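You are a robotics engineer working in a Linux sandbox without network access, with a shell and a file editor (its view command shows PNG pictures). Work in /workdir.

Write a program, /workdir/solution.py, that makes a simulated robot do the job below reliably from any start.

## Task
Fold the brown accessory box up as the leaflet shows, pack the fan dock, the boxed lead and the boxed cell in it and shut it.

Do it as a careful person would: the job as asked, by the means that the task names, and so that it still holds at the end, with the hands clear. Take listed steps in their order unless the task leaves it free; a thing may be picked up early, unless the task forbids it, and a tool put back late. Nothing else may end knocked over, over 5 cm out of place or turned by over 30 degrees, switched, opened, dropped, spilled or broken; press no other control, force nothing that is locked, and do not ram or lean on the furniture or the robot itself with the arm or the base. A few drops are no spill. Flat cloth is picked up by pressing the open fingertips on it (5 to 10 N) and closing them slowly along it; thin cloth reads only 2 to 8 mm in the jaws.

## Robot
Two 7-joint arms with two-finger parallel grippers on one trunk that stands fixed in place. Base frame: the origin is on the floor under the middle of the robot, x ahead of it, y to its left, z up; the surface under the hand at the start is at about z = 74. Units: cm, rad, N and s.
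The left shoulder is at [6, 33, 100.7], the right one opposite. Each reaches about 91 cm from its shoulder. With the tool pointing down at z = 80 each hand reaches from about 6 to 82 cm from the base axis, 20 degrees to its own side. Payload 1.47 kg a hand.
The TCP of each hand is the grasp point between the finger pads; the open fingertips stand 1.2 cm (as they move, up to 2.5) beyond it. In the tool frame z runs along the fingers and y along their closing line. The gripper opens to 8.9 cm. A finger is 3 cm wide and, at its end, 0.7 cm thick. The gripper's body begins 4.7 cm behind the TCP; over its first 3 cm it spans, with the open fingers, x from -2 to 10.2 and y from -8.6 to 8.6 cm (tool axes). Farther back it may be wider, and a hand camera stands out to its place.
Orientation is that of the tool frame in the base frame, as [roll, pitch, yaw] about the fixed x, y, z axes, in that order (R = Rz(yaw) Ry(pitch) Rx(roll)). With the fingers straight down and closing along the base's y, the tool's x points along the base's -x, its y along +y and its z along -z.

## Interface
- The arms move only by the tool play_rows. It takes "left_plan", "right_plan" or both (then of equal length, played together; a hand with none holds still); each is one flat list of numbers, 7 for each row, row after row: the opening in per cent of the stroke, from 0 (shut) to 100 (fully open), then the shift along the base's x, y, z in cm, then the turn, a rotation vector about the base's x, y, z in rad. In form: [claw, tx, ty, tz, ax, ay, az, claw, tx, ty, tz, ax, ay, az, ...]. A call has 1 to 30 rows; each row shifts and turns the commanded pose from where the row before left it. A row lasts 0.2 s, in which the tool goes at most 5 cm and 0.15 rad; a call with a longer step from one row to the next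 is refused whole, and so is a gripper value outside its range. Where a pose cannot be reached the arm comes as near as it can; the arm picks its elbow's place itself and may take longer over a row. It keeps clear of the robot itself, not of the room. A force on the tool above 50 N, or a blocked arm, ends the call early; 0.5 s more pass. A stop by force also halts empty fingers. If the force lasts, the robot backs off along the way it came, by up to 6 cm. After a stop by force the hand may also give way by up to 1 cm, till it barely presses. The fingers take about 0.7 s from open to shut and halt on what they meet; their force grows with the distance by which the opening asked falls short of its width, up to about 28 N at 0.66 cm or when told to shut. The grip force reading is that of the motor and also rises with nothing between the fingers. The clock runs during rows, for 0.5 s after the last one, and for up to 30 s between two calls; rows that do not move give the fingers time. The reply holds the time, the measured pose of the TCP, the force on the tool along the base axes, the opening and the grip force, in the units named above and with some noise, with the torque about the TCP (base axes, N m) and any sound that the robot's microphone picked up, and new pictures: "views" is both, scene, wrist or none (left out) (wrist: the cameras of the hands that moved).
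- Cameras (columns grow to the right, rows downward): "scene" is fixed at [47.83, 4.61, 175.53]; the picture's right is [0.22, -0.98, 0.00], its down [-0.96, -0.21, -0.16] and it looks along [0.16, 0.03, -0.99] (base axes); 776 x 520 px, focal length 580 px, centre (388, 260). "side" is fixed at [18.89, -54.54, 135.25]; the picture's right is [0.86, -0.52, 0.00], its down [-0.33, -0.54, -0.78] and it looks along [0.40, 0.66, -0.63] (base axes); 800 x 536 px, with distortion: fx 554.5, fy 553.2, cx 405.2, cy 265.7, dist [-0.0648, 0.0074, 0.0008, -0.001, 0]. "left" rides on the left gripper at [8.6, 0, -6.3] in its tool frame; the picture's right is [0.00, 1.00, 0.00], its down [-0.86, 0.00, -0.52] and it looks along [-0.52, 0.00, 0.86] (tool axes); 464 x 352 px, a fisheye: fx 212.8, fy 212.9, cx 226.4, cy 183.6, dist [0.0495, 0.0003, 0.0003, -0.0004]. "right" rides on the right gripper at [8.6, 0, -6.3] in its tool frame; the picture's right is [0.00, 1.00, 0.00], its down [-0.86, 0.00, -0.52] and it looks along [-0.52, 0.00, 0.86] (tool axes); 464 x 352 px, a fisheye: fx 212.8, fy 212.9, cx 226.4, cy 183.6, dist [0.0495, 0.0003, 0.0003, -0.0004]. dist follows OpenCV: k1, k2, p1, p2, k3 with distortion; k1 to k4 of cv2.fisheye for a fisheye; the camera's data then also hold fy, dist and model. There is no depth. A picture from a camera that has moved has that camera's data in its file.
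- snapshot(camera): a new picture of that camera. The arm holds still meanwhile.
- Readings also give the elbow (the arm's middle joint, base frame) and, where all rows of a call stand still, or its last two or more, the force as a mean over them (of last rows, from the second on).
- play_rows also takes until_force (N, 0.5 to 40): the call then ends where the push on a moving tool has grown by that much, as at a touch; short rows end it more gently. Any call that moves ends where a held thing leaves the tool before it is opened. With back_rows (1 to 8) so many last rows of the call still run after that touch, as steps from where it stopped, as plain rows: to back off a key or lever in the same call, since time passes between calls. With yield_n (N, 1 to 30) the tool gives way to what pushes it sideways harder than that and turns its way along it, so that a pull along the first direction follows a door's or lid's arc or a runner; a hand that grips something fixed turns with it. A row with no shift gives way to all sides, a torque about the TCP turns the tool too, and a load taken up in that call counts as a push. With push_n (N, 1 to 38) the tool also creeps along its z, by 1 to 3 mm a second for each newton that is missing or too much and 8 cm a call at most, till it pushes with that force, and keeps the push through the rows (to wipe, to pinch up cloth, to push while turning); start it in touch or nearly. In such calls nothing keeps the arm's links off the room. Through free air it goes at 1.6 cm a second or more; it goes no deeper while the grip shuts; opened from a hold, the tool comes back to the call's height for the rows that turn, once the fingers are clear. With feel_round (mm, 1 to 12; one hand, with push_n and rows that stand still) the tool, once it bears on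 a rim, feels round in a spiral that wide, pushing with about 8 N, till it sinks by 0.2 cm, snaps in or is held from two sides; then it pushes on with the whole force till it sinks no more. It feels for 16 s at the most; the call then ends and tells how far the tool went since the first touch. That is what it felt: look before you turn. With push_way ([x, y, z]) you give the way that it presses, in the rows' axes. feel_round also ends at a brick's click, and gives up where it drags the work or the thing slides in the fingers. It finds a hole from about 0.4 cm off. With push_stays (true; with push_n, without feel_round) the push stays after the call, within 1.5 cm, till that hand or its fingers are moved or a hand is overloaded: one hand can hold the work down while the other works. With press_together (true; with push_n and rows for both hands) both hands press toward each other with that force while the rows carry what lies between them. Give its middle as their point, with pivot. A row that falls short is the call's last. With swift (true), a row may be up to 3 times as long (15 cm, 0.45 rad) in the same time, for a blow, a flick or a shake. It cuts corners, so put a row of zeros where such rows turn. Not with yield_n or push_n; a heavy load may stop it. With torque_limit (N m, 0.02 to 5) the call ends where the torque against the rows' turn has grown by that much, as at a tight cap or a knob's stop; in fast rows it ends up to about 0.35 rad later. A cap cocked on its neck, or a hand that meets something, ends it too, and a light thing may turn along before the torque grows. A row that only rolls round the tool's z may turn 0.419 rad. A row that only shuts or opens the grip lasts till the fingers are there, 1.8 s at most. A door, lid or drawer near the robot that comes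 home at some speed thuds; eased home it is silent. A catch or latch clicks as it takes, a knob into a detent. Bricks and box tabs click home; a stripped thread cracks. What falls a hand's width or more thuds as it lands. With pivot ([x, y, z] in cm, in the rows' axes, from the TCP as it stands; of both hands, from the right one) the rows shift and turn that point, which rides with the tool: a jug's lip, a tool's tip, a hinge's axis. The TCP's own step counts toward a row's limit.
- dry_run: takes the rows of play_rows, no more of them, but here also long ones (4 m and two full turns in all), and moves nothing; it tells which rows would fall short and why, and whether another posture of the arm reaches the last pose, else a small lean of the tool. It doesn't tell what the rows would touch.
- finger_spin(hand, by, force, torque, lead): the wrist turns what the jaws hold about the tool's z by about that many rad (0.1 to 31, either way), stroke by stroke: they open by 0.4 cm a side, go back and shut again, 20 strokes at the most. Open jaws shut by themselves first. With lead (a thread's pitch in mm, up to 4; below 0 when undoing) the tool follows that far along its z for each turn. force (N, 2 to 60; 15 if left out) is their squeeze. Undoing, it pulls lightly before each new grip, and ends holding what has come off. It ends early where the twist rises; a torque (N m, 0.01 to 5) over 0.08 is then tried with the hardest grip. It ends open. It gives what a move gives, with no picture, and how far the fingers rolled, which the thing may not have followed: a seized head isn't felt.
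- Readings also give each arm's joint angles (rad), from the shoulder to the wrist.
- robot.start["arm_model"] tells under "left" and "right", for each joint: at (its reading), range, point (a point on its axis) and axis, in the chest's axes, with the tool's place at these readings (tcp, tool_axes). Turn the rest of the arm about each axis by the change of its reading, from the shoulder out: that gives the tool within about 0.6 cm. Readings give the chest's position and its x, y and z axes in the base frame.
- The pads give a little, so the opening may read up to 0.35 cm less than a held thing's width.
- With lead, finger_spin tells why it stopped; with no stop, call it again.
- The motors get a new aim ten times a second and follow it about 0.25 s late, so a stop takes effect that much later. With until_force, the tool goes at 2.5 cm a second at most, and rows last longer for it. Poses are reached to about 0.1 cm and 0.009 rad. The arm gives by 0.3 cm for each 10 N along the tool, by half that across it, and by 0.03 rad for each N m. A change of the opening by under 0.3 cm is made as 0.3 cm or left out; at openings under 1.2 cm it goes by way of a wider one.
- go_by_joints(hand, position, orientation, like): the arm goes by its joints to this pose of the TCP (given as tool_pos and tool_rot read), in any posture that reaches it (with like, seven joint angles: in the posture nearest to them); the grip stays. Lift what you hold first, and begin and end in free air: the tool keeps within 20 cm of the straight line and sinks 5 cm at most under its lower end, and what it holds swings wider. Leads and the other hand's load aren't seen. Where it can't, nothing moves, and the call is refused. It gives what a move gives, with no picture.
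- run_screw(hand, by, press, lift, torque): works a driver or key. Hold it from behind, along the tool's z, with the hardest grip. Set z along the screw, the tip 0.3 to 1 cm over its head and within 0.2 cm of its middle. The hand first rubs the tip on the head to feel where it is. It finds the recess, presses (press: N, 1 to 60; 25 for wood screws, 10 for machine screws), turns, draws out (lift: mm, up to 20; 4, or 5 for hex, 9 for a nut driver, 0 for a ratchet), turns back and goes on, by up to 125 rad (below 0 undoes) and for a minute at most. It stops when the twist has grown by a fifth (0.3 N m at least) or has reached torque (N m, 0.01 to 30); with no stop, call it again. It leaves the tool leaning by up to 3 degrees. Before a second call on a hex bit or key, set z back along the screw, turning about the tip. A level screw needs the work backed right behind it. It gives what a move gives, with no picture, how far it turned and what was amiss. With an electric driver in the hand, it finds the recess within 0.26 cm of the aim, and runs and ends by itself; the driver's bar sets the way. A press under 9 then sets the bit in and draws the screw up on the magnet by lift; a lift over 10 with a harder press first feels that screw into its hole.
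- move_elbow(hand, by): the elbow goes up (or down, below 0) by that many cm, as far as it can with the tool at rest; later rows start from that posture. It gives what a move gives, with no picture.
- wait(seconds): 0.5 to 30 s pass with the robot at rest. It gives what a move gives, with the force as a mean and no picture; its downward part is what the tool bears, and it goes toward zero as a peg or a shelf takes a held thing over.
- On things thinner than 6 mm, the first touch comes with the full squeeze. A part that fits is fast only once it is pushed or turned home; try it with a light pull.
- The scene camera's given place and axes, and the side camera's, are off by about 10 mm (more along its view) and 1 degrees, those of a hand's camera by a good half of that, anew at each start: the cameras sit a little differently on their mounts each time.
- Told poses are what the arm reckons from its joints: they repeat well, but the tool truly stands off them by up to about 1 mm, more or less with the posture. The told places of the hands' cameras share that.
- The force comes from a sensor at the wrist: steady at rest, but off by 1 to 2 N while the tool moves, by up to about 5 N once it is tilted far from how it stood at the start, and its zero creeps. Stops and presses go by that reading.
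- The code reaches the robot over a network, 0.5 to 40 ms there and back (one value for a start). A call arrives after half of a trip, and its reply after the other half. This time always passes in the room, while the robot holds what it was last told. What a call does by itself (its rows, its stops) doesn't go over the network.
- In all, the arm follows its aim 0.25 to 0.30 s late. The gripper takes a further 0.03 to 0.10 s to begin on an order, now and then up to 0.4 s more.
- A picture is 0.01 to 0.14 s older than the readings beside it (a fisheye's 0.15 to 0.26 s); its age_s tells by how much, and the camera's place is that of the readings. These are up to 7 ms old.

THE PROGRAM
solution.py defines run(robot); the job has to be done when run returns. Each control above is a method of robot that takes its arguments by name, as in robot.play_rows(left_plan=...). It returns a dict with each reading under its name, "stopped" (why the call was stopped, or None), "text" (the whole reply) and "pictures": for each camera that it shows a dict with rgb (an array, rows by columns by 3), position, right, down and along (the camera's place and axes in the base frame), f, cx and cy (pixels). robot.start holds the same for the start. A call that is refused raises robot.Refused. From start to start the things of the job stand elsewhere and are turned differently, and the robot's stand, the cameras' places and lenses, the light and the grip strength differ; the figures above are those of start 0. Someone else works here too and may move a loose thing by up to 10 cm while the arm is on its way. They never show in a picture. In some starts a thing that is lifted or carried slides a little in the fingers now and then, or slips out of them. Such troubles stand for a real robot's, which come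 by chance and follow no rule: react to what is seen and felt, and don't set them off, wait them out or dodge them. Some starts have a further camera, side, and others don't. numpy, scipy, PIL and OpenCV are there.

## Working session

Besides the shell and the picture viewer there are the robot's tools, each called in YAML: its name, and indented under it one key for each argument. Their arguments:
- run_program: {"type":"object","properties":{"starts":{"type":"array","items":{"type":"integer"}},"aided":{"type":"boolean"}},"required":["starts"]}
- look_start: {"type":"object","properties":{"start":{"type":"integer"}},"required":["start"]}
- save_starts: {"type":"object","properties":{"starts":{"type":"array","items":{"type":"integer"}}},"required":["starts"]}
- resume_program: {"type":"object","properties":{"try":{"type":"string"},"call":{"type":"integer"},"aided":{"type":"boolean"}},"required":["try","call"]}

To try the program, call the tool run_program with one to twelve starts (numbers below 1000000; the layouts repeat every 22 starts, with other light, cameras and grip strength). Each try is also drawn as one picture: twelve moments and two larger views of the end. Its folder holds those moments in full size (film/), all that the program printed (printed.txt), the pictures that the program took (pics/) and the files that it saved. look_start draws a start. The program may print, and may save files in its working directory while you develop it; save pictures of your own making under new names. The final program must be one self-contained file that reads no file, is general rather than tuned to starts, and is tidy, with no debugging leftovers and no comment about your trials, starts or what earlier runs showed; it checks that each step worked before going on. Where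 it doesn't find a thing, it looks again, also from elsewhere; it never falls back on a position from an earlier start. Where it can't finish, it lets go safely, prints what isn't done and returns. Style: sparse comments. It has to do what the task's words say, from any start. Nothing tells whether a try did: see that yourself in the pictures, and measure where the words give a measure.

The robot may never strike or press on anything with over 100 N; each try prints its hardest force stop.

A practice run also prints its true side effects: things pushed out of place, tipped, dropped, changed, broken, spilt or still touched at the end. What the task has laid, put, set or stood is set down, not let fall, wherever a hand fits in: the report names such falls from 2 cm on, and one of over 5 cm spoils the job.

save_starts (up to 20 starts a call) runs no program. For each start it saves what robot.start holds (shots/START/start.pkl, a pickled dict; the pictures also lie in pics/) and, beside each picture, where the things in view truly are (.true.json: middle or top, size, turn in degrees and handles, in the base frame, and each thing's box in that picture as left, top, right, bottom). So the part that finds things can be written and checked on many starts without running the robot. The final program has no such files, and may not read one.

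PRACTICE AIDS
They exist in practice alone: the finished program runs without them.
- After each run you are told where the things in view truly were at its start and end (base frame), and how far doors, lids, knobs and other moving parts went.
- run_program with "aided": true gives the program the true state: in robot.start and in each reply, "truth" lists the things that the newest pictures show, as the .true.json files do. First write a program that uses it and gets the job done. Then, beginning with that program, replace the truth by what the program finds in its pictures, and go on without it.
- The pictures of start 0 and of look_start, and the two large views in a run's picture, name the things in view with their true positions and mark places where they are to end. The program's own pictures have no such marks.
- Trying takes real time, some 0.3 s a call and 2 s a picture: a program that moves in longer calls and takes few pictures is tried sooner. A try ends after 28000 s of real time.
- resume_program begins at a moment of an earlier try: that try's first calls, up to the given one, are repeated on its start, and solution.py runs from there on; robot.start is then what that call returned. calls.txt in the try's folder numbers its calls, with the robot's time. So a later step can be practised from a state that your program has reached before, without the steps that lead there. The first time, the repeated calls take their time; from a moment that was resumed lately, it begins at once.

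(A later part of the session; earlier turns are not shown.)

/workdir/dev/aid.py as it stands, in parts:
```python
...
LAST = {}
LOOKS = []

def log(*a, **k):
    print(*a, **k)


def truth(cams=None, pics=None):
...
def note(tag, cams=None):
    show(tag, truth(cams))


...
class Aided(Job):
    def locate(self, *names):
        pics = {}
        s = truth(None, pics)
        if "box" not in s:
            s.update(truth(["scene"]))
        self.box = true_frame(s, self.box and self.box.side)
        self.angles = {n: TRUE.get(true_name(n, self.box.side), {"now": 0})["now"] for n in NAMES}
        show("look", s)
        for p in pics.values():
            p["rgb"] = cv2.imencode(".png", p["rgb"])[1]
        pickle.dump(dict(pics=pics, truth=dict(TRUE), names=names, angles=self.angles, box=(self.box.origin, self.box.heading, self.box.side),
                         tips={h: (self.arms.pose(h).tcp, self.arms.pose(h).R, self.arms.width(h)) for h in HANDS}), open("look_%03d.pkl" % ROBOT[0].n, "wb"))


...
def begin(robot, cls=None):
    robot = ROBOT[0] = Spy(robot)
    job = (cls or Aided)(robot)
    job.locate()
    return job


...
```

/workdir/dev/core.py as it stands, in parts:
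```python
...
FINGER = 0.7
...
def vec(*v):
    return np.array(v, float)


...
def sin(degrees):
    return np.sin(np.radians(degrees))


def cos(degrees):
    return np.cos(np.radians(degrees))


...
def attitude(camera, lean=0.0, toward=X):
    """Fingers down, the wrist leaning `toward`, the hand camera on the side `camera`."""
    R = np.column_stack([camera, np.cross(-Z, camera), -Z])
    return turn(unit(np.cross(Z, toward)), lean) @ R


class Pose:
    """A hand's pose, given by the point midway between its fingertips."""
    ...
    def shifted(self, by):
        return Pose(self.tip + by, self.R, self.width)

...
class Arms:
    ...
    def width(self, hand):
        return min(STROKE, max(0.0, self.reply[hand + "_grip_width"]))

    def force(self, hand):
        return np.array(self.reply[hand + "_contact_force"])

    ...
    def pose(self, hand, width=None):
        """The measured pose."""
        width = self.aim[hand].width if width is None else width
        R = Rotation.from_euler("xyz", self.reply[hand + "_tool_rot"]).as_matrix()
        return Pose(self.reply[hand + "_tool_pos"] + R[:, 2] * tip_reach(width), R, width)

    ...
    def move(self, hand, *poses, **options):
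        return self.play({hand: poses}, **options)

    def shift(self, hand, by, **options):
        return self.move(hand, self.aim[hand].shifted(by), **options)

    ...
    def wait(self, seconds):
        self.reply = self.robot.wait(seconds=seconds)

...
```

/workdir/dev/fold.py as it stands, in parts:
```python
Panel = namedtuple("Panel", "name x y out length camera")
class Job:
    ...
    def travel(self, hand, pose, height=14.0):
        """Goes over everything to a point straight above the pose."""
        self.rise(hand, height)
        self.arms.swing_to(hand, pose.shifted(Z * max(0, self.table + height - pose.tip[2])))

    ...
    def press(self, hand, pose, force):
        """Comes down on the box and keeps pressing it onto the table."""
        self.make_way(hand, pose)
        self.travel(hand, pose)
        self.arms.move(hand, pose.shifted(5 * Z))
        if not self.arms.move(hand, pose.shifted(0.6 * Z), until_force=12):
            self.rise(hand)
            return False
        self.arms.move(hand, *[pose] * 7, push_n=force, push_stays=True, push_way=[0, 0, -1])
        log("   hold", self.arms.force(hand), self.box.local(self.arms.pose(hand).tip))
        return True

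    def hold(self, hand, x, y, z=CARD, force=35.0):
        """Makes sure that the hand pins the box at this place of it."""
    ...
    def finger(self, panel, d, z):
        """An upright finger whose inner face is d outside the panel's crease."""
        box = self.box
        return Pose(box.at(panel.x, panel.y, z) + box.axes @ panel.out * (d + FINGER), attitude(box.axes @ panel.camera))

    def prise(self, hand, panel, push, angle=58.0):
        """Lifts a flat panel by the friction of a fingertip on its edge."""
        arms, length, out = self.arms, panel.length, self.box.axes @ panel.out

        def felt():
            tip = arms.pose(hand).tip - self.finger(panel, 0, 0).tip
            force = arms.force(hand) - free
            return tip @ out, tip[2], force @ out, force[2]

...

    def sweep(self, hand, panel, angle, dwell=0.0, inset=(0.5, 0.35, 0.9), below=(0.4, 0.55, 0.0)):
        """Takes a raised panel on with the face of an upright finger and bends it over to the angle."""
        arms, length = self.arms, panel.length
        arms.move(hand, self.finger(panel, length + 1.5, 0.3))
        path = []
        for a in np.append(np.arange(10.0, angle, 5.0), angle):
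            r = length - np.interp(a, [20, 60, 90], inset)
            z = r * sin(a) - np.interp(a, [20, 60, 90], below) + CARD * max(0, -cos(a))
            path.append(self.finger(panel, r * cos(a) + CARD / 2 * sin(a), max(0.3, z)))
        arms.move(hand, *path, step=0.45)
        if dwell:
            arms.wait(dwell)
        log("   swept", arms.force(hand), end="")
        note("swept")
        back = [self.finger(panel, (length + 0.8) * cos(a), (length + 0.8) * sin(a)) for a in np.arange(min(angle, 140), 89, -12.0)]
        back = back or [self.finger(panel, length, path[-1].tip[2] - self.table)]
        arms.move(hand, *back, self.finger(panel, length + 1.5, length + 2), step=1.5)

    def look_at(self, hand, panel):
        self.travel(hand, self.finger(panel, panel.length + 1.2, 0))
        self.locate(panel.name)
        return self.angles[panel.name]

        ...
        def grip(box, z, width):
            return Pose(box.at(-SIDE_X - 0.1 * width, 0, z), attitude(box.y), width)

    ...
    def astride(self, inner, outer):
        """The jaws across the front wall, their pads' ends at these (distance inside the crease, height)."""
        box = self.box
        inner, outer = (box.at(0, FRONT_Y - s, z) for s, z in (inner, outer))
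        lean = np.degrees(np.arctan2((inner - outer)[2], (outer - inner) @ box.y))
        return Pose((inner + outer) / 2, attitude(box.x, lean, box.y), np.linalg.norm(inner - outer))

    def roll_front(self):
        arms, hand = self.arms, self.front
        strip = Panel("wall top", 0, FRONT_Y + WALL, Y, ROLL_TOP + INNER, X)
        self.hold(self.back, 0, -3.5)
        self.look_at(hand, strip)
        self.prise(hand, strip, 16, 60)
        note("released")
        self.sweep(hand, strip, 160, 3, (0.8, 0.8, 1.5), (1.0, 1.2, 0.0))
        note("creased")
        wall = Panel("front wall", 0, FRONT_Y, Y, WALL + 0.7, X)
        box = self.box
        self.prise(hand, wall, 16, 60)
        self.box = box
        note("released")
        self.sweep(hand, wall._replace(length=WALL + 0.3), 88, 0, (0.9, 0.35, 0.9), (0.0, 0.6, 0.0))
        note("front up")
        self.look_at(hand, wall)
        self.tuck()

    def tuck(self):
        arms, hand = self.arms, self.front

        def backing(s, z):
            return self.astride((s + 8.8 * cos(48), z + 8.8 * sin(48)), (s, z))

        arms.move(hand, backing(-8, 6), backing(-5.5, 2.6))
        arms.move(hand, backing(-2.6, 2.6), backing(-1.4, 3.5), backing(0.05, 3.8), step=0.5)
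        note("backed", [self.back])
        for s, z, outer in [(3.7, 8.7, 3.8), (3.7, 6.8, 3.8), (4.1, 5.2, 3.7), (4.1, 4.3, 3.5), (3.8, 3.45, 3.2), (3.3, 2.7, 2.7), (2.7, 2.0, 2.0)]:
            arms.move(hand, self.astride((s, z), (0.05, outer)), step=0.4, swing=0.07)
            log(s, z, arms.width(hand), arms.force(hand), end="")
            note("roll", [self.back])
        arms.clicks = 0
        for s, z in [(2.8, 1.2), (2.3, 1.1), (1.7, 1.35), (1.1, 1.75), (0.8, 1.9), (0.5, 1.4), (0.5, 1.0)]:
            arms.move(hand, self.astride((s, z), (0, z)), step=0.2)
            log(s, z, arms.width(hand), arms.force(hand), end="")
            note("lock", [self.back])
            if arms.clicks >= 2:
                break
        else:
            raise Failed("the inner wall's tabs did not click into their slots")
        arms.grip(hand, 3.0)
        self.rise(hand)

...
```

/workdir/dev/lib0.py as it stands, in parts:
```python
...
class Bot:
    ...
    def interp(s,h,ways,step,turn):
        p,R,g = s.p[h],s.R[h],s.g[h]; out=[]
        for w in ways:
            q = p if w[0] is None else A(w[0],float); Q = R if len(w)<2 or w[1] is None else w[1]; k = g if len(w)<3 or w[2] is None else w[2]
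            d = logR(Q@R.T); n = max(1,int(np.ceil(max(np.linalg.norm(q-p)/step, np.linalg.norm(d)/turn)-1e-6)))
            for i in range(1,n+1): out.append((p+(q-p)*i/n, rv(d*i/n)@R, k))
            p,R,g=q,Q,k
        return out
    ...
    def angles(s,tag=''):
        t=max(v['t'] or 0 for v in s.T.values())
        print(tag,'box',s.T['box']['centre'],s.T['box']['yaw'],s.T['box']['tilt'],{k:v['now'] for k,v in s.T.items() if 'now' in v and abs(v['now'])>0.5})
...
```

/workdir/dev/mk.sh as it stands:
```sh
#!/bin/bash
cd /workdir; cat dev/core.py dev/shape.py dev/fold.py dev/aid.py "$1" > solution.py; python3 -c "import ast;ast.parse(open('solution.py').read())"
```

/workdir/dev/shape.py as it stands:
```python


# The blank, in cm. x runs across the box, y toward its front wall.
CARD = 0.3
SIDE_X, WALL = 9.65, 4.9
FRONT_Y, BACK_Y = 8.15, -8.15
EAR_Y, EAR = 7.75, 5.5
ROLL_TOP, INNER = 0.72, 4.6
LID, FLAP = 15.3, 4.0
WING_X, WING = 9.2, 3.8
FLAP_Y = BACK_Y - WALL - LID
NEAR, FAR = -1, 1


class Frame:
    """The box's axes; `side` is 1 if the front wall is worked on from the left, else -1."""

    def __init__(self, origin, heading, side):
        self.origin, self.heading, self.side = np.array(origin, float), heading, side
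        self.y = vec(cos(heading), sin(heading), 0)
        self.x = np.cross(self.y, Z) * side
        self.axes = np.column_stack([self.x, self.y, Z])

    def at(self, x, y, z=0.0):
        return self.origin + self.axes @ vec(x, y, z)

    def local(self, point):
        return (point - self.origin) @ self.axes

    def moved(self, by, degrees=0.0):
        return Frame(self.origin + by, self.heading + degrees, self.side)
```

resume_program:
  try: "053_start4"
  call: 239
  aided: true

```text
start 4: the program ran to its end; ended at 374 s after 21 calls; force stops 0; side effects: ac box front is still touched; ac box roll is still touched; ac box inner is still touched; picture: runs/054_start4/film.png
truly, at the start (base frame, cm): brown accessory box middle [59.5, 2.6, 74.1], turned -165.0 degrees; fan dock middle [51.1, 37.3, 75.0], turned 60.0 degrees; brown accessory box inside top [59.5, 2.5, 74.3], turned -165.0 degrees; boxed lead middle [68.2, 32.4, 74.9], turned -85.0 degrees; boxed cell middle [60.2, -41.0, 75.0], turned 83.0 degrees; brown accessory box right lid wing middle [54.4, -20.6, 74.1], turned to 0.0 degrees (shut 90.0, open 0.0); brown accessory box right back ear middle [50.6, -10.8, 74.1], turned to 0.0 degrees (shut 90.0, open 0.0); brown accessory box lid middle [65.0, -17.3, 74.1], turned to 0.0 degrees (shut 90.0, open 0.0); brown accessory box back wall middle [62.3, -7.6, 74.1], turned to -0.0 degrees (shut 90.0, open 0.0); brown accessory box inner wall middle [55.2, 18.2, 74.1], turned to -0.0 degrees (shut 90.0, open 0.0); brown accessory box right side middle [47.8, -0.6, 74.1], turned to 0.0 degrees (shut 90.0, open 0.0); brown accessory box lid flap middle [67.6, -26.6, 74.1], turned to 0.0 degrees (shut 90.0, open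 0.0); brown accessory box wall top middle [55.9, 15.6, 74.1], turned to -0.0 degrees (shut 90.0, open 0.0); brown accessory box right front ear middle [45.0, 9.8, 74.1], turned to -0.0 degrees (shut 90.0, open 0.0); brown accessory box front wall middle [56.7, 12.9, 74.1], turned to -0.0 degrees (shut 90.0, open 0.0); brown accessory box left lid wing middle [75.8, -14.7, 74.1], turned to 0.0 degrees (shut 90.0, open 0.0)
truly, at the end (base frame, cm): brown accessory box middle [53.3, 6.8, 74.3], turned -178.0 degrees; fan dock middle [51.1, 37.3, 75.0], turned 60.0 degrees; brown accessory box inside top [53.3, 6.7, 74.5], turned -178.0 degrees; boxed lead middle [68.2, 32.4, 74.9], turned -85.0 degrees; boxed cell middle [60.2, -41.0, 75.0], turned 83.0 degrees; brown accessory box inner wall middle [53.1, 14.4, 76.9], turned to 109.4 degrees (shut 90.0, open 0.0); brown accessory box front wall middle [53.0, 15.0, 76.6], turned to 89.9 degrees (shut 90.0, open 0.0); brown accessory box wall top middle [53.0, 14.8, 79.2], turned to 70.7 degrees (shut 90.0, open 0.0); brown accessory box right front ear middle [46.3, 14.5, 76.7], turned to 89.6 degrees (shut 90.0, open 0.0); brown accessory box left front ear middle [59.8, 14.9, 76.7], turned to 89.6 degrees (shut 90.0, open 0.0); brown accessory box right side middle [43.5, 6.6, 76.8], turned to 88.4 degrees (shut 90.0, open 0.0); brown accessory box left side middle [63.0, 7.1, 76.8], turned to 88.4 degrees (shut 90.0, open 0.0); brown accessory box right back ear middle [46.5, -1.1, 77.0], turned to 91.2 degrees (shut 90.0, open 0.0); brown accessory box left back ear middle [60.4, -0.7, 77.0], turned to 91.7 degrees (shut 90.0, open 0.0); brown accessory box back wall middle [53.6, -3.8, 74.5], turned to -1.7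 degrees (shut 90.0, open 0.0); brown accessory box lid middle [53.8, -13.9, 74.4], turned to -0.7 degrees (shut 90.0, open 0.0)
truly, parts that move: brown accessory box right lid wing turns from 90 (shut) to 0 (open) degrees: 0 at the start, 0 to 0 on the way, 0 at the end; brown accessory box right back ear turns from 90 (shut) to 0 (open) degrees: 0 at the start, -1.6 to 155.3 on the way, 91.2 at the end; brown accessory box lid turns from 90 (shut) to 0 (open) degrees: 0 at the start, -0.7 to 0 on the way, -0.7 at the end; brown accessory box back wall turns from 90 (shut) to 0 (open) degrees: -0 at the start, -1.7 to 0.4 on the way, -1.7 at the end; brown accessory box inner wall turns from 90 (shut) to 0 (open) degrees: -0 at the start, -0 to 135.8 on the way, 109.4 at the end; brown accessory box right side turns from 90 (shut) to 0 (open) degrees: 0 at the start, 0 to 135.1 on the way, 88.4 at the end; brown accessory box lid flap turns from 90 (shut) to 0 (open) degrees: 0 at the start, 0 to 0 on the way, 0 at the end; brown accessory box wall top turns from 90 (shut) to 0 (open) degrees: -0 at the start, -0 to 70.7 on the way, 70.7 at the end
 [look #2] 53.2 6.6 -178 t0 nS=88 fS=88 nFE=90 fFE=90 nBE=91 fBE=92 FW=91 WT=58 IW=121
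1.4 [-1.3 -1.7  1. ] [loose #6]  WT=51
[-8.24  7.41  5.78]
10 [-1.2 -2.4  9.5] [-8.2   7.54  5.69] 1.4 [0.2 1.  0.3] [press #12] 53.3 6.8 -178 t1 
20 [-5.3 -5.5 20.1] [-8.16  7.66  5.6 ] 1.43 [1.3 2.2 0.4] [press #15] 53.3 6.8 -178 t2 WT=54 IW=119
30 [-7.1 -7.3 28.7] [-8.14  7.77  5.47] 1.4 [2.  4.4 0.3] [press #18] 53.3 6.9 -178 t3 WT=70 IW=106 BW=-2
0.96 [1.3 6.  0.4] [squeeze #21] 53.3 6.8 -178 t1 IW=109
```

```bash
cd /workdir
python3 - <<'EOF'
s=open('dev/fold.py').read()
a=s.index('    def roll_front(self):'); b=s.index('    def tuck(self):')
s=s[:a]+'''    def on_strip(self, wall, top, width=0.0):
        """The jaws over the inner wall and the wall top, with the front wall and the wall top at these angles."""
        box, slope = self.box, wall + top
        along, normal = box.y * cos(slope) + Z * sin(slope), Z * cos(slope) - box.y * sin(slope)
        crease = box.at(0, FRONT_Y + WALL * cos(wall), CARD / 2 + WALL * sin(wall))
        return Pose(crease + 0.25 * along + max(0, width - CARD) / 2 * normal, attitude(box.x, 90 - slope, box.y), width)

    def roll_front(self):
        arms, hand = self.arms, self.front
        strip = Panel("wall top", 0, FRONT_Y + WALL, Y, ROLL_TOP + INNER, X)
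        self.hold(self.back, 0, -3.5)
        self.look_at(hand, strip)
        self.prise(hand, strip, 16, 60)
        note("released")

        def under(y, z):
            return self.astride((FRONT_Y - y + 4.5 * cos(45), z + 4.5 * sin(45)), (FRONT_Y - y, z))

        arms.move(hand, under(21, 6), under(20, 0.75))
        arms.move(hand, under(17.6, 0.75), under(16.2, 2.5), step=0.6)
        note("under", [self.back])
        arms.move(hand, under(13.8, 3.7), self.on_strip(45, 0, 4.5), step=0.6)
        note("deep", [self.back])
        arms.move(hand, self.on_strip(45, 0), self.on_strip(45, 0), step=0.3)
        log(arms.width(hand), arms.force(hand), end="")
        note("clamped", [self.back])
        for top in range(15, 91, 15):
            arms.move(hand, self.on_strip(45 - top * 0.28, top), step=0.4, swing=0.07)
            log(top, arms.width(hand), arms.force(hand), end="")
            note("bent", [self.back])
        arms.wait(5)
        arms.move(hand, self.on_strip(20, 70), self.on_strip(20, 55), swing=0.07)
        arms.grip(hand, 4)
        arms.shift(hand, -7 * arms.aim[hand].R[:, 2])
        note("free")
        self.tuck()

'''+s[b:]
s=s.replace('''        log("   hold", self.arms.force(hand)''','''        slack = self.arms.aim[hand].shifted(self.arms.force(hand) * vec(1, 1, 0) / 20)
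        self.arms.move(hand, *[slack] * 5, step=0.4, push_n=force, push_stays=True, push_way=[0, 0, -1])
        log("   hold", self.arms.force(hand)''')
open('dev/fold.py','w').write(s)
EOF
cat > dev/m2.py <<'EOF'
def run(robot):
    j=begin(robot); arms=j.arms; box=j.box
    j.roll_front()
EOF
dev/mk.sh dev/m2.py
```

```text
(no output)
```

resume_program:
  try: "053_start4"
  call: 167
  aided: true

```text
start 4: the program crashed; ended at 360 s after 82 calls; force stops 0; side effects: ac box is still touched; picture: runs/055_start4/film.png
truly, at the start (base frame, cm): brown accessory box middle [59.5, 2.6, 74.1], turned -165.0 degrees; fan dock middle [51.1, 37.3, 75.0], turned 60.0 degrees; brown accessory box inside top [59.5, 2.5, 74.3], turned -165.0 degrees; boxed lead middle [68.2, 32.4, 74.9], turned -85.0 degrees; boxed cell middle [60.2, -41.0, 75.0], turned 83.0 degrees; brown accessory box right lid wing middle [54.4, -20.6, 74.1], turned to 0.0 degrees (shut 90.0, open 0.0); brown accessory box right back ear middle [50.6, -10.8, 74.1], turned to 0.0 degrees (shut 90.0, open 0.0); brown accessory box lid middle [65.0, -17.3, 74.1], turned to 0.0 degrees (shut 90.0, open 0.0); brown accessory box back wall middle [62.3, -7.6, 74.1], turned to -0.0 degrees (shut 90.0, open 0.0); brown accessory box inner wall middle [55.2, 18.2, 74.1], turned to -0.0 degrees (shut 90.0, open 0.0); brown accessory box right side middle [47.8, -0.6, 74.1], turned to 0.0 degrees (shut 90.0, open 0.0); brown accessory box lid flap middle [67.6, -26.6, 74.1], turned to 0.0 degrees (shut 90.0, open 0.0); brown accessory box wall top middle [55.9, 15.6, 74.1], turned to -0.0 degrees (shut 90.0, open 0.0); brown accessory box right front ear middle [45.0,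 9.8, 74.1], turned to -0.0 degrees (shut 90.0, open 0.0); brown accessory box front wall middle [56.7, 12.9, 74.1], turned to -0.0 degrees (shut 90.0, open 0.0); brown accessory box left lid wing middle [75.8, -14.7, 74.1], turned to 0.0 degrees (shut 90.0, open 0.0)
truly, at the end (base frame, cm): brown accessory box middle [53.1, 6.6, 74.1], turned -179.0 degrees; fan dock middle [51.1, 37.3, 75.0], turned 60.0 degrees; brown accessory box inside top [53.1, 6.4, 74.3], turned -179.0 degrees; boxed lead middle [68.2, 32.4, 74.9], turned -85.0 degrees; boxed cell middle [60.2, -41.0, 75.0], turned 83.0 degrees; brown accessory box front wall middle [52.9, 17.2, 74.1], turned to -0.0 degrees (shut 90.0, open 0.0); brown accessory box wall top middle [52.8, 20.0, 74.2], turned to 0.4 degrees (shut 90.0, open 0.0); brown accessory box back wall middle [53.4, -4.0, 74.2], turned to 0.3 degrees (shut 90.0, open 0.0); brown accessory box right front ear middle [45.6, 14.9, 77.1], turned to 76.4 degrees (shut 90.0, open 0.0); brown accessory box left front ear middle [60.4, 15.3, 77.2], turned to 75.8 degrees (shut 90.0, open 0.0); brown accessory box left back ear middle [60.8, -1.0, 77.2], turned to 91.8 degrees (shut 90.0, open 0.0); brown accessory box right back ear middle [45.9, -1.3, 77.1], turned to 91.2 degrees (shut 90.0, open 0.0); brown accessory box inner wall middle [52.7, 22.7, 74.2], turned to 0.5 degrees (shut 90.0, open 0.0); brown accessory box left side middle [63.3, 6.8, 76.5], turned to 76.6 degrees (shut 90.0, open 0.0); brown accessory box right side middle [43.0, 6.3, 76.6], turned to 79.0 degrees (shut 90.0, open 0.0); brown accessory box lid middle [53.6, -14.1, 74.2], turned to -0.3 degrees (shut 90.0, open 0.0)
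truly, parts that move: brown accessory box right lid wing turns from 90 (shut) to 0 (open) degrees: 0 at the start, 0 to 0 on the way, 0 at the end; brown accessory box right back ear turns from 90 (shut) to 0 (open) degrees: 0 at the start, -1.6 to 155.3 on the way, 91.2 at the end; brown accessory box lid turns from 90 (shut) to 0 (open) degrees: 0 at the start, -0.3 to 0 on the way, -0.3 at the end; brown accessory box back wall turns from 90 (shut) to 0 (open) degrees: -0 at the start, -0 to 0.3 on the way, 0.3 at the end; brown accessory box inner wall turns from 90 (shut) to 0 (open) degrees: -0 at the start, -0 to 0.7 on the way, 0.5 at the end; brown accessory box right side turns from 90 (shut) to 0 (open) degrees: 0 at the start, 0 to 135.1 on the way, 79 at the end; brown accessory box lid flap turns from 90 (shut) to 0 (open) degrees: 0 at the start, 0 to 0 on the way, 0 at the end; brown accessory box wall top turns from 90 (shut) to 0 (open) degrees: -0 at the start, -0 to 0.7 on the way, 0.4 at the end
 [look #2] 53.0 6.5 -179 t0 nS=79 fS=77 nFE=76 fFE=76 nBE=91 fBE=92
   hold [-4.4 -2.6 35.2] [ 0.12 -3.38  0.72]
 [look #12] 53.0 6.6 -179 t0 
 [look #15]  
   floor -0.09 True (-0.04 4 4) (-0.10 12 6) (-0.16 17 7)   top [ 2.34  3.89 -0.3  -0.2 ]
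 [released #26]  
 [under #29] 53.1 6.6 -179 t0 
 [deep #31]  
0.0 [-0.2  0.2 -0.1] [clamped #33]  
15 0.0 [-0.4  0.3  0. ] [bent #35]  
30 0.0 [-0.2  0.1  0.2] [bent #37]  
45 0.0 [-0.3  0.5  0. ] [bent #39]  
60 0.0 [-0.6  0.5  0.2] [bent #41]  
75 0.0 [-0.4  0.5  0.3] [bent #43]  
90 0.0 [-0.3  0.5  0.5] [bent #45]  
 [free #51]  
 [backed #54]  
3.7 8.7 6.08 [0.  0.3 0. ] [roll #56]  
3.7 6.8 4.76 [ 0.   0.4 -0.1] [roll #58]  
4.1 5.2 4.45 [-0.2  0.5  0. ] [roll #60]  
4.1 4.3 4.16 [-0.4  0.4  0.2] [roll #62]  
3.8 3.45 3.72 [-0.3  0.3  0.2] [roll #64]  
3.3 2.7 3.25 [-0.9  0.7 -0.3] [roll #66]  
2.7 2.0 2.65 [-0.3  0.4  0.2] [roll #68]  
2.8 1.2 2.65 [-0.4  0.4  0.2] [lock #70]  
2.3 1.1 2.24 [-0.5  0.3  0.3] [lock #72]  
1.7 1.35 1.72 [-0.6  0.4  0. ] [lock #74]  
1.1 1.75 1.12 [-0.3  0.4  0.2] [lock #76]  
0.8 1.9 0.73 [-0.5  0.2  0.2] [lock #78]  
0.5 1.4 0.44 [-0.4  0.4  0.2] [lock #80]  
0.5 1.0 0.44 [-0.3  0.2  0. ] [lock #82]  
Traceback (most recent call last):
  File "solution.py", line 727, in run
    j.roll_front()
    ~~~~~~~~~~~~^^
  File "solution.py", line 499, in roll_front
    self.tuck()
    ~~~~~~~~~^^
  File "solution.py", line 522, in tuck
    raise Failed("the inner wall's tabs did not click into their slots")
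<run_path>.Failed: the inner wall's tabs did not click into their slots
```

```bash
cd /workdir && cat > dev/m2.py <<'EOF'
def run(robot):
    j=begin(robot); arms=j.arms; box=j.box; hand=j.front
    L=5.32
    def trial(kind,push,rate):
        j.locate(); box=j.box
        if kind=='back':
            def at(d,z): return Pose(box.at(0,FRONT_Y+WALL+d+FINGER,z),attitude(box.x))
        else:
            w,lean=kind
            def at(d,z): return j.astride((-WALL-d+w*cos(lean),z+w*sin(lean)),(-WALL-d,z))
        def felt():
            t=box.local(arms.pose(hand).tip)-box.local(at(0,0).tip); f=(arms.force(hand)-free)@box.axes
            return np.array([t[1]-L,t[2],f[1],f[2]])
        arms.move(hand,at(L+1.2,3),at(L+1.2,0.7)); free=arms.force(hand)
        arms.move(hand,at(L+1.2,-0.5),step=0.12,until_force=4); floor=felt()[1]
        d,z=L-0.3,floor-0.2
        arms.move(hand,at(L+1.1,z))
        for _ in range(6):
            arms.move(hand,at(d,z),step=0.35)
            e,h,ag,up=felt()
            miss=push+0.3*up-ag
            if miss<1.5 and up>1.5: break
            d-=np.clip(miss/13,0,0.6); z-=np.clip((4-up)/25,-0.15,0.2)
        log(kind,push,rate,'floor %.2f'%floor,felt(),end='')
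        for dz in (0.5,1.1):
            arms.move(hand,at(d-(dz*dz/2/L),floor+dz),step=rate)
            s=truth([j.back])
            log(' |',felt(),[s[k]['now'] for k in ('front wall','wall top','inner wall') if k in s],end='')
        log()
        arms.move(hand,at(L+1.2,floor+1.1),step=0.5)
    for kind in ('back',(8.8,3.0),(8.8,6.0)):
        for push,rate in ((15,0.36),(15,0.12),(9,0.36),(9,0.12),(5,0.2)):
            trial(kind,push,rate)
EOF
sed -i 's/        show("look", s)/        QUIET or show("look", s)/; s/^LOOKS = \[\]/QUIET = False/' dev/aid.py; echo "QUIET=True" >> dev/m2.py; dev/mk.sh dev/m2.py
```

```text
(no output)
```

resume_program:
  try: "055_start4"
  call: 182
  aided: true

```text
start 4: the program ran to its end; ended at 461 s after 186 calls; force stops 0; side effects: ac box is still touched; picture: runs/056_start4/film.png
truly, at the start (base frame, cm): brown accessory box middle [59.5, 2.6, 74.1], turned -165.0 degrees; fan dock middle [51.1, 37.3, 75.0], turned 60.0 degrees; brown accessory box inside top [59.5, 2.5, 74.3], turned -165.0 degrees; boxed lead middle [68.2, 32.4, 74.9], turned -85.0 degrees; boxed cell middle [60.2, -41.0, 75.0], turned 83.0 degrees; brown accessory box right lid wing middle [54.4, -20.6, 74.1], turned to 0.0 degrees (shut 90.0, open 0.0); brown accessory box right back ear middle [50.6, -10.8, 74.1], turned to 0.0 degrees (shut 90.0, open 0.0); brown accessory box lid middle [65.0, -17.3, 74.1], turned to 0.0 degrees (shut 90.0, open 0.0); brown accessory box back wall middle [62.3, -7.6, 74.1], turned to -0.0 degrees (shut 90.0, open 0.0); brown accessory box inner wall middle [55.2, 18.2, 74.1], turned to -0.0 degrees (shut 90.0, open 0.0); brown accessory box right side middle [47.8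, -0.6, 74.1], turned to 0.0 degrees (shut 90.0, open 0.0); brown accessory box lid flap middle [67.6, -26.6, 74.1], turned to 0.0 degrees (shut 90.0, open 0.0); brown accessory box wall top middle [55.9, 15.6, 74.1], turned to -0.0 degrees (shut 90.0, open 0.0); brown accessory box right front ear middle [45.0, 9.8, 74.1], turned to -0.0 degrees (shut 90.0, open 0.0); brown accessory box front wall middle [56.7, 12.9, 74.1], turned to -0.0 degrees (shut 90.0, open 0.0); brown accessory box left lid wing middle [75.8, -14.7, 74.1], turned to 0.0 degrees (shut 90.0, open 0.0)
truly, at the end (base frame, cm): brown accessory box middle [53.2, 6.4, 74.1], turned -178.0 degrees; fan dock middle [51.1, 37.3, 75.0], turned 60.0 degrees; brown accessory box inside top [53.2, 6.3, 74.3], turned -178.0 degrees; boxed lead middle [68.2, 32.4, 74.9], turned -85.0 degrees; boxed cell middle [60.2, -41.0, 75.0], turned 83.0 degrees; brown accessory box inner wall middle [52.7, 22.6, 74.3], turned to 1.2 degrees (shut 90.0, open 0.0); brown accessory box wall top middle [52.8, 19.9, 74.2], turned to 1.0 degrees (shut 90.0, open 0.0); brown accessory box front wall middle [52.9, 17.1, 74.2], turned to 0.1 degrees (shut 90.0, open 0.0); brown accessory box back wall middle [53.5, -4.2, 74.2], turned to 0.3 degrees (shut 90.0, open 0.0); brown accessory box left back ear middle [61.0, -1.1, 77.2], turned to 91.7 degrees (shut 90.0, open 0.0); brown accessory box right back ear middle [46.0, -1.5, 77.1], turned to 91.1 degrees (shut 90.0, open 0.0); brown accessory box left front ear middle [60.4, 15.2, 77.2], turned to 75.7 degrees (shut 90.0, open 0.0); brown accessory box right front ear middle [45.6, 14.7, 77.1], turned to 76.3 degrees (shut 90.0, open 0.0); brown accessory box left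 side middle [63.4, 6.7, 76.5], turned to 76.6 degrees (shut 90.0, open 0.0); brown accessory box right side middle [43.1, 6.1, 76.6], turned to 78.9 degrees (shut 90.0, open 0.0); brown accessory box lid middle [53.8, -14.3, 74.2], turned to -0.4 degrees (shut 90.0, open 0.0)
truly, parts that move: brown accessory box right lid wing turns from 90 (shut) to 0 (open) degrees: 0 at the start, 0 to 0 on the way, 0 at the end; brown accessory box right back ear turns from 90 (shut) to 0 (open) degrees: 0 at the start, 0 to 91.3 on the way, 91.1 at the end; brown accessory box lid turns from 90 (shut) to 0 (open) degrees: 0 at the start, -0.4 to 0 on the way, -0.4 at the end; brown accessory box back wall turns from 90 (shut) to 0 (open) degrees: -0 at the start, -0 to 0.3 on the way, 0.3 at the end; brown accessory box inner wall turns from 90 (shut) to 0 (open) degrees: -0 at the start, -0 to 7.1 on the way, 1.2 at the end; brown accessory box right side turns from 90 (shut) to 0 (open) degrees: 0 at the start, 0 to 79 on the way, 78.9 at the end; brown accessory box lid flap turns from 90 (shut) to 0 (open) degrees: 0 at the start, 0 to 0 on the way, 0 at the end; brown accessory box wall top turns from 90 (shut) to 0 (open) degrees: -0 at the start, -0 to 7.3 on the way, 1 at the end
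back 15 0.36 floor -0.09 [-0.16 -0.1  15.88  6.9 ] | [-0.23  0.2  15.51  0.6 ] [-0.0, 1.8, 1.8] | [-0.34  0.94 15.58  1.7 ] [-0.0, 6.0, 6.1]
back 15 0.12 floor -0.08 [ 0.05 -0.09 17.5   5.4 ] | [-0.04  0.31 15.72  1.2 ] [0.9, 3.3, 3.3] | [-0.18  0.95 15.73  2.2 ] [0.8, 7.3, 7.1]
back 9 0.36 floor -0.10 [ 0.01 -0.09 10.51  5.3 ] | [-0.03  0.28  9.87 -0.1 ] [2.2, 1.2, 0.9] | [-0.12  0.91  9.97  0.3 ] [3.8, 3.3, 2.9]
back 9 0.12 floor -0.06 [ 0.02 -0.09 10.06  6.3 ] | [-0.02  0.31  8.38  0.2 ] [2.6, 1.1, 1.1] | [-0.17  0.91  8.39  0.3 ] [4.0, 3.3, 2.9]
back 5 0.2 floor -0.08 [ 0.01 -0.08  6.19  4.4 ] | [-0.03  0.3   5.65  0.  ] [2.5, 1.0, 1.0] | [-0.09  0.97  5.45  0.2 ] [4.7, 2.7, 2.2]
(8.8, 3.0) 15 0.36 floor -0.06 [-0.03 -0.18 16.62  4.3 ] | [-0.06  0.23 16.59  0.4 ] [2.5, 1.0, 1.1] | [-0.11  0.89 17.11  1.3 ] [3.1, 4.3, 3.9]
(8.8, 3.0) 15 0.12 floor -0.02 [-0.03 -0.15 16.01  4.  ] | [-0.06  0.23 15.3   0.1 ] [2.6, 0.8, 0.9] | [-0.15  0.92 15.89  1.3 ] [3.2, 4.5, 4.1]
(8.8, 3.0) 9 0.36 floor -0.06 [-0.03 -0.14 10.24  5.4 ] | [-0.06  0.25  9.59  0.  ] [2.4, 0.8, 0.9] | [-0.12  0.91  9.69  0.4 ] [4.2, 3.0, 2.5]
(8.8, 3.0) 9 0.12 floor -0.05 [-0.04 -0.13  9.64  4.8 ] | [-0.05  0.22  9.49 -0.4 ] [2.0, 0.9, 1.0] | [-0.12  0.94  9.66  0.  ] [4.2, 3.0, 2.5]
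(8.8, 3.0) 5 0.2 floor -0.03 [-0.01 -0.12  6.53  4.9 ] | [-0.08  0.31  5.77 -0.4 ] [2.6, 1.0, 1.1] | [-0.11  0.93  5.77  0.2 ] [4.7, 2.7, 2.2]
(8.8, 6.0) 15 0.36 floor -0.03 [-0.07 -0.15 16.03  3.9 ] | [-0.09  0.32 16.38  0.2 ] [2.5, 1.2, 1.1] | [-0.18  0.92 16.92  1.1 ] [2.9, 4.3, 3.9]
(8.8, 6.0) 15 0.12 floor -0.02 [-0.1  -0.18 15.85  4.8 ] | [-0.1   0.23 15.71  0.2 ] [2.5, 0.7, 0.8] | [-0.19  0.92 16.39  1.5 ] [3.0, 4.6, 4.2]
(8.8, 6.0) 9 0.36 floor -0.07 [ 0.01 -0.13  9.95  5.3 ] | [-0.03  0.27 10.65 -0.1 ] [2.6, 0.8, 0.9] | [-0.09  0.94 10.46  0.4 ] [4.1, 3.2, 2.7]
(8.8, 6.0) 9 0.12 floor -0.02 [-0.01 -0.11  9.26  4.6 ] | [-0.02  0.34  9.6  -0.5 ] [2.7, 1.0, 1.1] | [-0.09  0.97 11.2   0.3 ] [4.0, 3.6, 3.1]
(8.8, 6.0) 5 0.2 floor -0.03 [ 0.02 -0.09  5.64  4.8 ] | [-0.02  0.42  5.66 -0.4 ] [2.9, 1.1, 1.0] | [-0.07  0.91  6.99 -0.2 ] [4.4, 2.6, 2.2]
```

```bash
cd /workdir
python3 - <<'EOF'
s=open('dev/fold.py').read()
a=s.index('    def prise(self'); b=s.index('    def sweep(self')
s=s[:a]+'''    def pad(self, panel, d, z, lean=5.0, width=5.0):
        """Open jaws with the end of the outer finger's pad d outside the panel's crease."""
        box = self.box
        out = box.axes @ panel.out
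        tip = box.at(panel.x, panel.y, z) + out * d + (Z * sin(lean) - out * cos(lean)) * width / 2
        return Pose(tip, attitude(box.axes @ panel.camera, lean, out), width)

    def catch_edge(self, hand, panel, push):
        """Sets a pad on the table against a flat panel's edge; returns the table's height and the give, or None."""
        arms, length, out = self.arms, panel.length, self.box.axes @ panel.out

        def felt():
            tip = arms.pose(hand).tip - self.pad(panel, 0, 0).tip
            force = arms.force(hand) - free
            return tip @ out, tip[2], force @ out, force[2]

        for gap in (1.2, 0.4):
            arms.move(hand, self.pad(panel, length + gap, 3.0))
            if not arms.move(hand, self.pad(panel, length + gap, 0.7), until_force=10):
                return None
            free = arms.force(hand)
            on_table = not arms.move(hand, self.pad(panel, length + gap, -0.5), step=0.12, until_force=4)
            if on_table:
                break
        floor = felt()[1] if on_table else -0.2
        log("   floor %.2f" % floor, on_table, end="")
        if floor > 0.22:
            return None
        d, z = length - 0.3, floor - 0.2
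        arms.move(hand, self.pad(panel, length + gap - 0.1, z))
        for _ in range(6):
            arms.move(hand, self.pad(panel, d, z), step=0.35)
            edge, _, against, up = felt()
            log(" (%.2f %.0f %.0f)" % (edge - length, against, up), end="")
            missing = push + 0.3 * up * on_table - against
            if missing < 1.5 and (up > 1.0 or not on_table):
                self.box = self.box.moved(out * (edge - length))
                return floor, edge - d
            d -= np.clip(missing / 13, 0, 0.6)
            z -= np.clip((4 - up) / 25, -0.15, 0.2) * on_table

    def prise(self, hand, panel, push, angle=58.0):
        """Lifts a flat panel by the friction of a finger pad on its edge, far enough to break its crease."""
        caught = self.catch_edge(hand, panel, push)
        if not caught:
            return False
        (floor, give), length, path = caught, panel.length, []
        for a in np.arange(0.0, angle + 0.1, 12.5 / length):
            r = length - give * np.interp(a, [20, 60], [1, 0.6])
            path.append(self.pad(panel, r * cos(a), floor + r * sin(a) + np.interp(a * length, [0, 30], [-0.15, 0.1]) * cos(a)))
        self.arms.move(hand, *path)
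        log("   top", self.arms.force(hand), end="")
        note("prised")
        high = (length + 0.6) * sin(angle)
        self.arms.move(hand, self.pad(panel, (length + 0.8) * cos(angle), high), self.pad(panel, length + 1.5, high),
                       self.finger(panel, length + 1.5, high), step=1.2)
        return True

'''+s[b:]
s=s.replace("self.travel(hand, self.finger(panel, panel.length + 1.2, 0))","self.travel(hand, self.pad(panel, panel.length + 1.2, 0))")
s=s.replace('''        arms.move(hand, self.finger(panel, length + 1.5, 0.3))
''','''        arms.move(hand, self.finger(panel, length + 1.5, 4.0), self.finger(panel, length + 1.5, 0.3))
''')
a=s.index('        strip = Panel("wall top"'); b=s.index('        note("deep"')
s=s[:a]+'''        wall = Panel("front wall", 0, FRONT_Y, Y, WALL + ROLL_TOP + INNER, X)
        self.hold(self.back, 0, -3.5)
        self.look_at(hand, wall)
        floor, give = self.catch_edge(hand, wall, 7)
        path = []
        for a in np.r_[0:6:1.2, 6:46:3.0]:
            r = wall.length - give - np.interp(a, [0, 15, 25, 45], [0, 0.3, 0.8, 2.5])
            z = floor + r * sin(a) + np.interp(a, [0, 3], [-0.15, 0.05])
            path.append(self.pad(wall, r * cos(a), z, np.interp(a, [4, 22], [5, 45])))
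        for k in range(0, len(path), 4):
            arms.move(hand, *path[k:k + 4])
            log(arms.force(hand), end="")
            note("lift", [self.back])
        arms.move(hand, self.on_strip(45, 0, 5), step=0.6)
'''+s[b:]
open('dev/fold.py','w').write(s)
EOF
cat > dev/m2.py <<'EOF'
def run(robot):
    j=begin(robot); arms=j.arms; box=j.box
    j.holding[j.back]=(0,-3.5)
    try: j.roll_front()
    except Failed as e: print(e)
EOF
dev/mk.sh dev/m2.py
```

```text
(no output)
```

resume_program:
  try: "055_start4"
  call: 182
  aided: true

```text
start 4: the program ran to its end; ended at 356 s after 75 calls; force stops 0; side effects: ac box is still touched; ac box inner is still touched; picture: runs/057_start4/film.png
truly, at the start (base frame, cm): brown accessory box middle [59.5, 2.6, 74.1], turned -165.0 degrees; fan dock middle [51.1, 37.3, 75.0], turned 60.0 degrees; brown accessory box inside top [59.5, 2.5, 74.3], turned -165.0 degrees; boxed lead middle [68.2, 32.4, 74.9], turned -85.0 degrees; boxed cell middle [60.2, -41.0, 75.0], turned 83.0 degrees; brown accessory box right lid wing middle [54.4, -20.6, 74.1], turned to 0.0 degrees (shut 90.0, open 0.0); brown accessory box right back ear middle [50.6, -10.8, 74.1], turned to 0.0 degrees (shut 90.0, open 0.0); brown accessory box lid middle [65.0, -17.3, 74.1], turned to 0.0 degrees (shut 90.0, open 0.0); brown accessory box back wall middle [62.3, -7.6, 74.1], turned to -0.0 degrees (shut 90.0, open 0.0); brown accessory box inner wall middle [55.2, 18.2, 74.1], turned to -0.0 degrees (shut 90.0, open 0.0); brown accessory box right side middle [47.8, -0.6, 74.1], turned to 0.0 degrees (shut 90.0, open 0.0); brown accessory box lid flap middle [67.6, -26.6, 74.1], turned to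 0.0 degrees (shut 90.0, open 0.0); brown accessory box wall top middle [55.9, 15.6, 74.1], turned to -0.0 degrees (shut 90.0, open 0.0); brown accessory box right front ear middle [45.0, 9.8, 74.1], turned to -0.0 degrees (shut 90.0, open 0.0); brown accessory box front wall middle [56.7, 12.9, 74.1], turned to -0.0 degrees (shut 90.0, open 0.0); brown accessory box left lid wing middle [75.8, -14.7, 74.1], turned to 0.0 degrees (shut 90.0, open 0.0)
truly, at the end (base frame, cm): brown accessory box middle [53.1, 6.6, 74.1], turned -179.0 degrees; fan dock middle [51.1, 37.3, 75.0], turned 60.0 degrees; brown accessory box inside top [53.1, 6.4, 74.3], turned -179.0 degrees; boxed lead middle [68.2, 32.4, 74.9], turned -85.0 degrees; boxed cell middle [60.2, -41.0, 75.0], turned 83.0 degrees; brown accessory box inner wall middle [52.9, 16.8, 75.3], turned to 10.6 degrees (shut 90.0, open 0.0); brown accessory box front wall middle [52.9, 17.2, 74.1], turned to -0.1 degrees (shut 90.0, open 0.0); brown accessory box wall top middle [52.8, 19.3, 74.3], turned to 149.5 degrees (shut 90.0, open 0.0); brown accessory box back wall middle [53.3, -4.1, 74.2], turned to 0.3 degrees (shut 90.0, open 0.0); brown accessory box right front ear middle [45.6, 14.0, 77.2], turned to 94.5 degrees (shut 90.0, open 0.0); brown accessory box left front ear middle [60.3, 14.3, 77.2], turned to 94.5 degrees (shut 90.0, open 0.0); brown accessory box left back ear middle [60.8, -1.0, 77.2], turned to 91.8 degrees (shut 90.0, open 0.0); brown accessory box right back ear middle [45.8, -1.4, 77.1], turned to 91.2 degrees (shut 90.0, open 0.0); brown accessory box left side middle [63.3, 6.8, 76.5], turned to 76.2 degrees (shut 90.0, open 0.0); brown accessory box right side middle [42.9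, 6.3, 76.6], turned to 77.5 degrees (shut 90.0, open 0.0); brown accessory box lid middle [53.6, -14.1, 74.2], turned to -0.3 degrees (shut 90.0, open 0.0)
truly, parts that move: brown accessory box right lid wing turns from 90 (shut) to 0 (open) degrees: 0 at the start, 0 to 0 on the way, 0 at the end; brown accessory box right back ear turns from 90 (shut) to 0 (open) degrees: 0 at the start, 0 to 91.3 on the way, 91.2 at the end; brown accessory box lid turns from 90 (shut) to 0 (open) degrees: 0 at the start, -0.3 to 0 on the way, -0.3 at the end; brown accessory box back wall turns from 90 (shut) to 0 (open) degrees: -0 at the start, -0 to 0.3 on the way, 0.3 at the end; brown accessory box inner wall turns from 90 (shut) to 0 (open) degrees: -0 at the start, -0 to 15.7 on the way, 10.6 at the end; brown accessory box right side turns from 90 (shut) to 0 (open) degrees: 0 at the start, 0 to 79 on the way, 77.5 at the end; brown accessory box lid flap turns from 90 (shut) to 0 (open) degrees: 0 at the start, 0 to 0 on the way, 0 at the end; brown accessory box wall top turns from 90 (shut) to 0 (open) degrees: -0 at the start, -0 to 149.5 on the way, 149.5 at the end
 [look #2] 53.0 6.6 -179 t0 nS=79 fS=77 nFE=76 fFE=76 nBE=91 fBE=92
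 [look #6]  
   floor -0.02 True (-0.04 4 4) (-0.10 8 4)[1.1 8.5 0.1] [lift #14]  FW=2 WT=2
[-1.3  8.5  1.2] [lift #16]  FW=5 WT=6 IW=6
[-4.1 12.   3.9] [lift #18]  WT=16 IW=14
[-0.4  4.5  0.4] [lift #20]  FW=14 WT=37
[-1.1  4.5  0.6] [lift #22] 53.1 6.6 -179 t0 WT=53
 [deep #24]  FW=0 WT=93
1.04 [-5.2  0.  18.6] [clamped #26]  WT=97 IW=11
15 0.81 [-5.9 -4.7 22.3] [bent #28]  IW=13
30 0.73 [-7.  -3.7 25.3] [bent #30]  WT=94
45 0.65 [-8.4 -2.1 26.5] [bent #32]  WT=92
60 0.52 [-3.9  3.1 20.7] [bent #34]  WT=89 IW=10
75 0.31 [-0.7  3.8 14.9] [bent #36]  WT=92
90 0.31 [ 0.5 -1.  15. ] [bent #38]  WT=98 IW=12
 [free #44]  WT=56 IW=4
 [backed #47]  nFE=88 fFE=88 FW=5 WT=133 IW=11
3.7 8.7 6.16 [-0.3  0.6  2.1] [roll #49]  nFE=84 fFE=84 FW=-0 WT=131
3.7 6.8 4.76 [-0.3  1.2  1.9] [roll #51]  nFE=82 fFE=82 WT=127
4.1 5.2 4.45 [-0.7  1.   1.5] [roll #53]  WT=124 IW=10
4.1 4.3 4.16 [-0.7  1.2  1.4] [roll #55]  nFE=80 fFE=80
3.8 3.45 3.72 [-0.5  0.6  2.2] [roll #57]  
3.3 2.7 3.25 [-1.5 -1.8  5.1] [roll #59]  nFE=82 fFE=82 WT=129
2.7 2.0 2.65 [-0.1 -1.2  3.8] [roll #61]  nFE=88 fFE=88 WT=138
2.8 1.2 2.68 [ 0.2 -1.1  3.6] [lock #63]  nFE=93 fFE=93 WT=147
2.3 1.1 2.31 [ 0.3 -1.6  2.8] [lock #65]  
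1.7 1.35 1.72 [ 0.9 -1.4  2.5] [lock #67]  
1.1 1.75 1.12 [ 0.4 -1.3  2.8] [lock #69]  nFE=90 fFE=90 WT=142
0.8 1.9 0.88 [ 1.  -1.4  2.9] [lock #71]  
0.5 1.4 0.68 [-0.7 -2.6  4.2] [lock #73]  nFE=92 fFE=92 WT=146
0.5 1.0 0.68 [ 0.3 -3.8  4.5] [lock #75]  nFE=94 fFE=94 WT=150
the inner wall's tabs did not click into their slots
```

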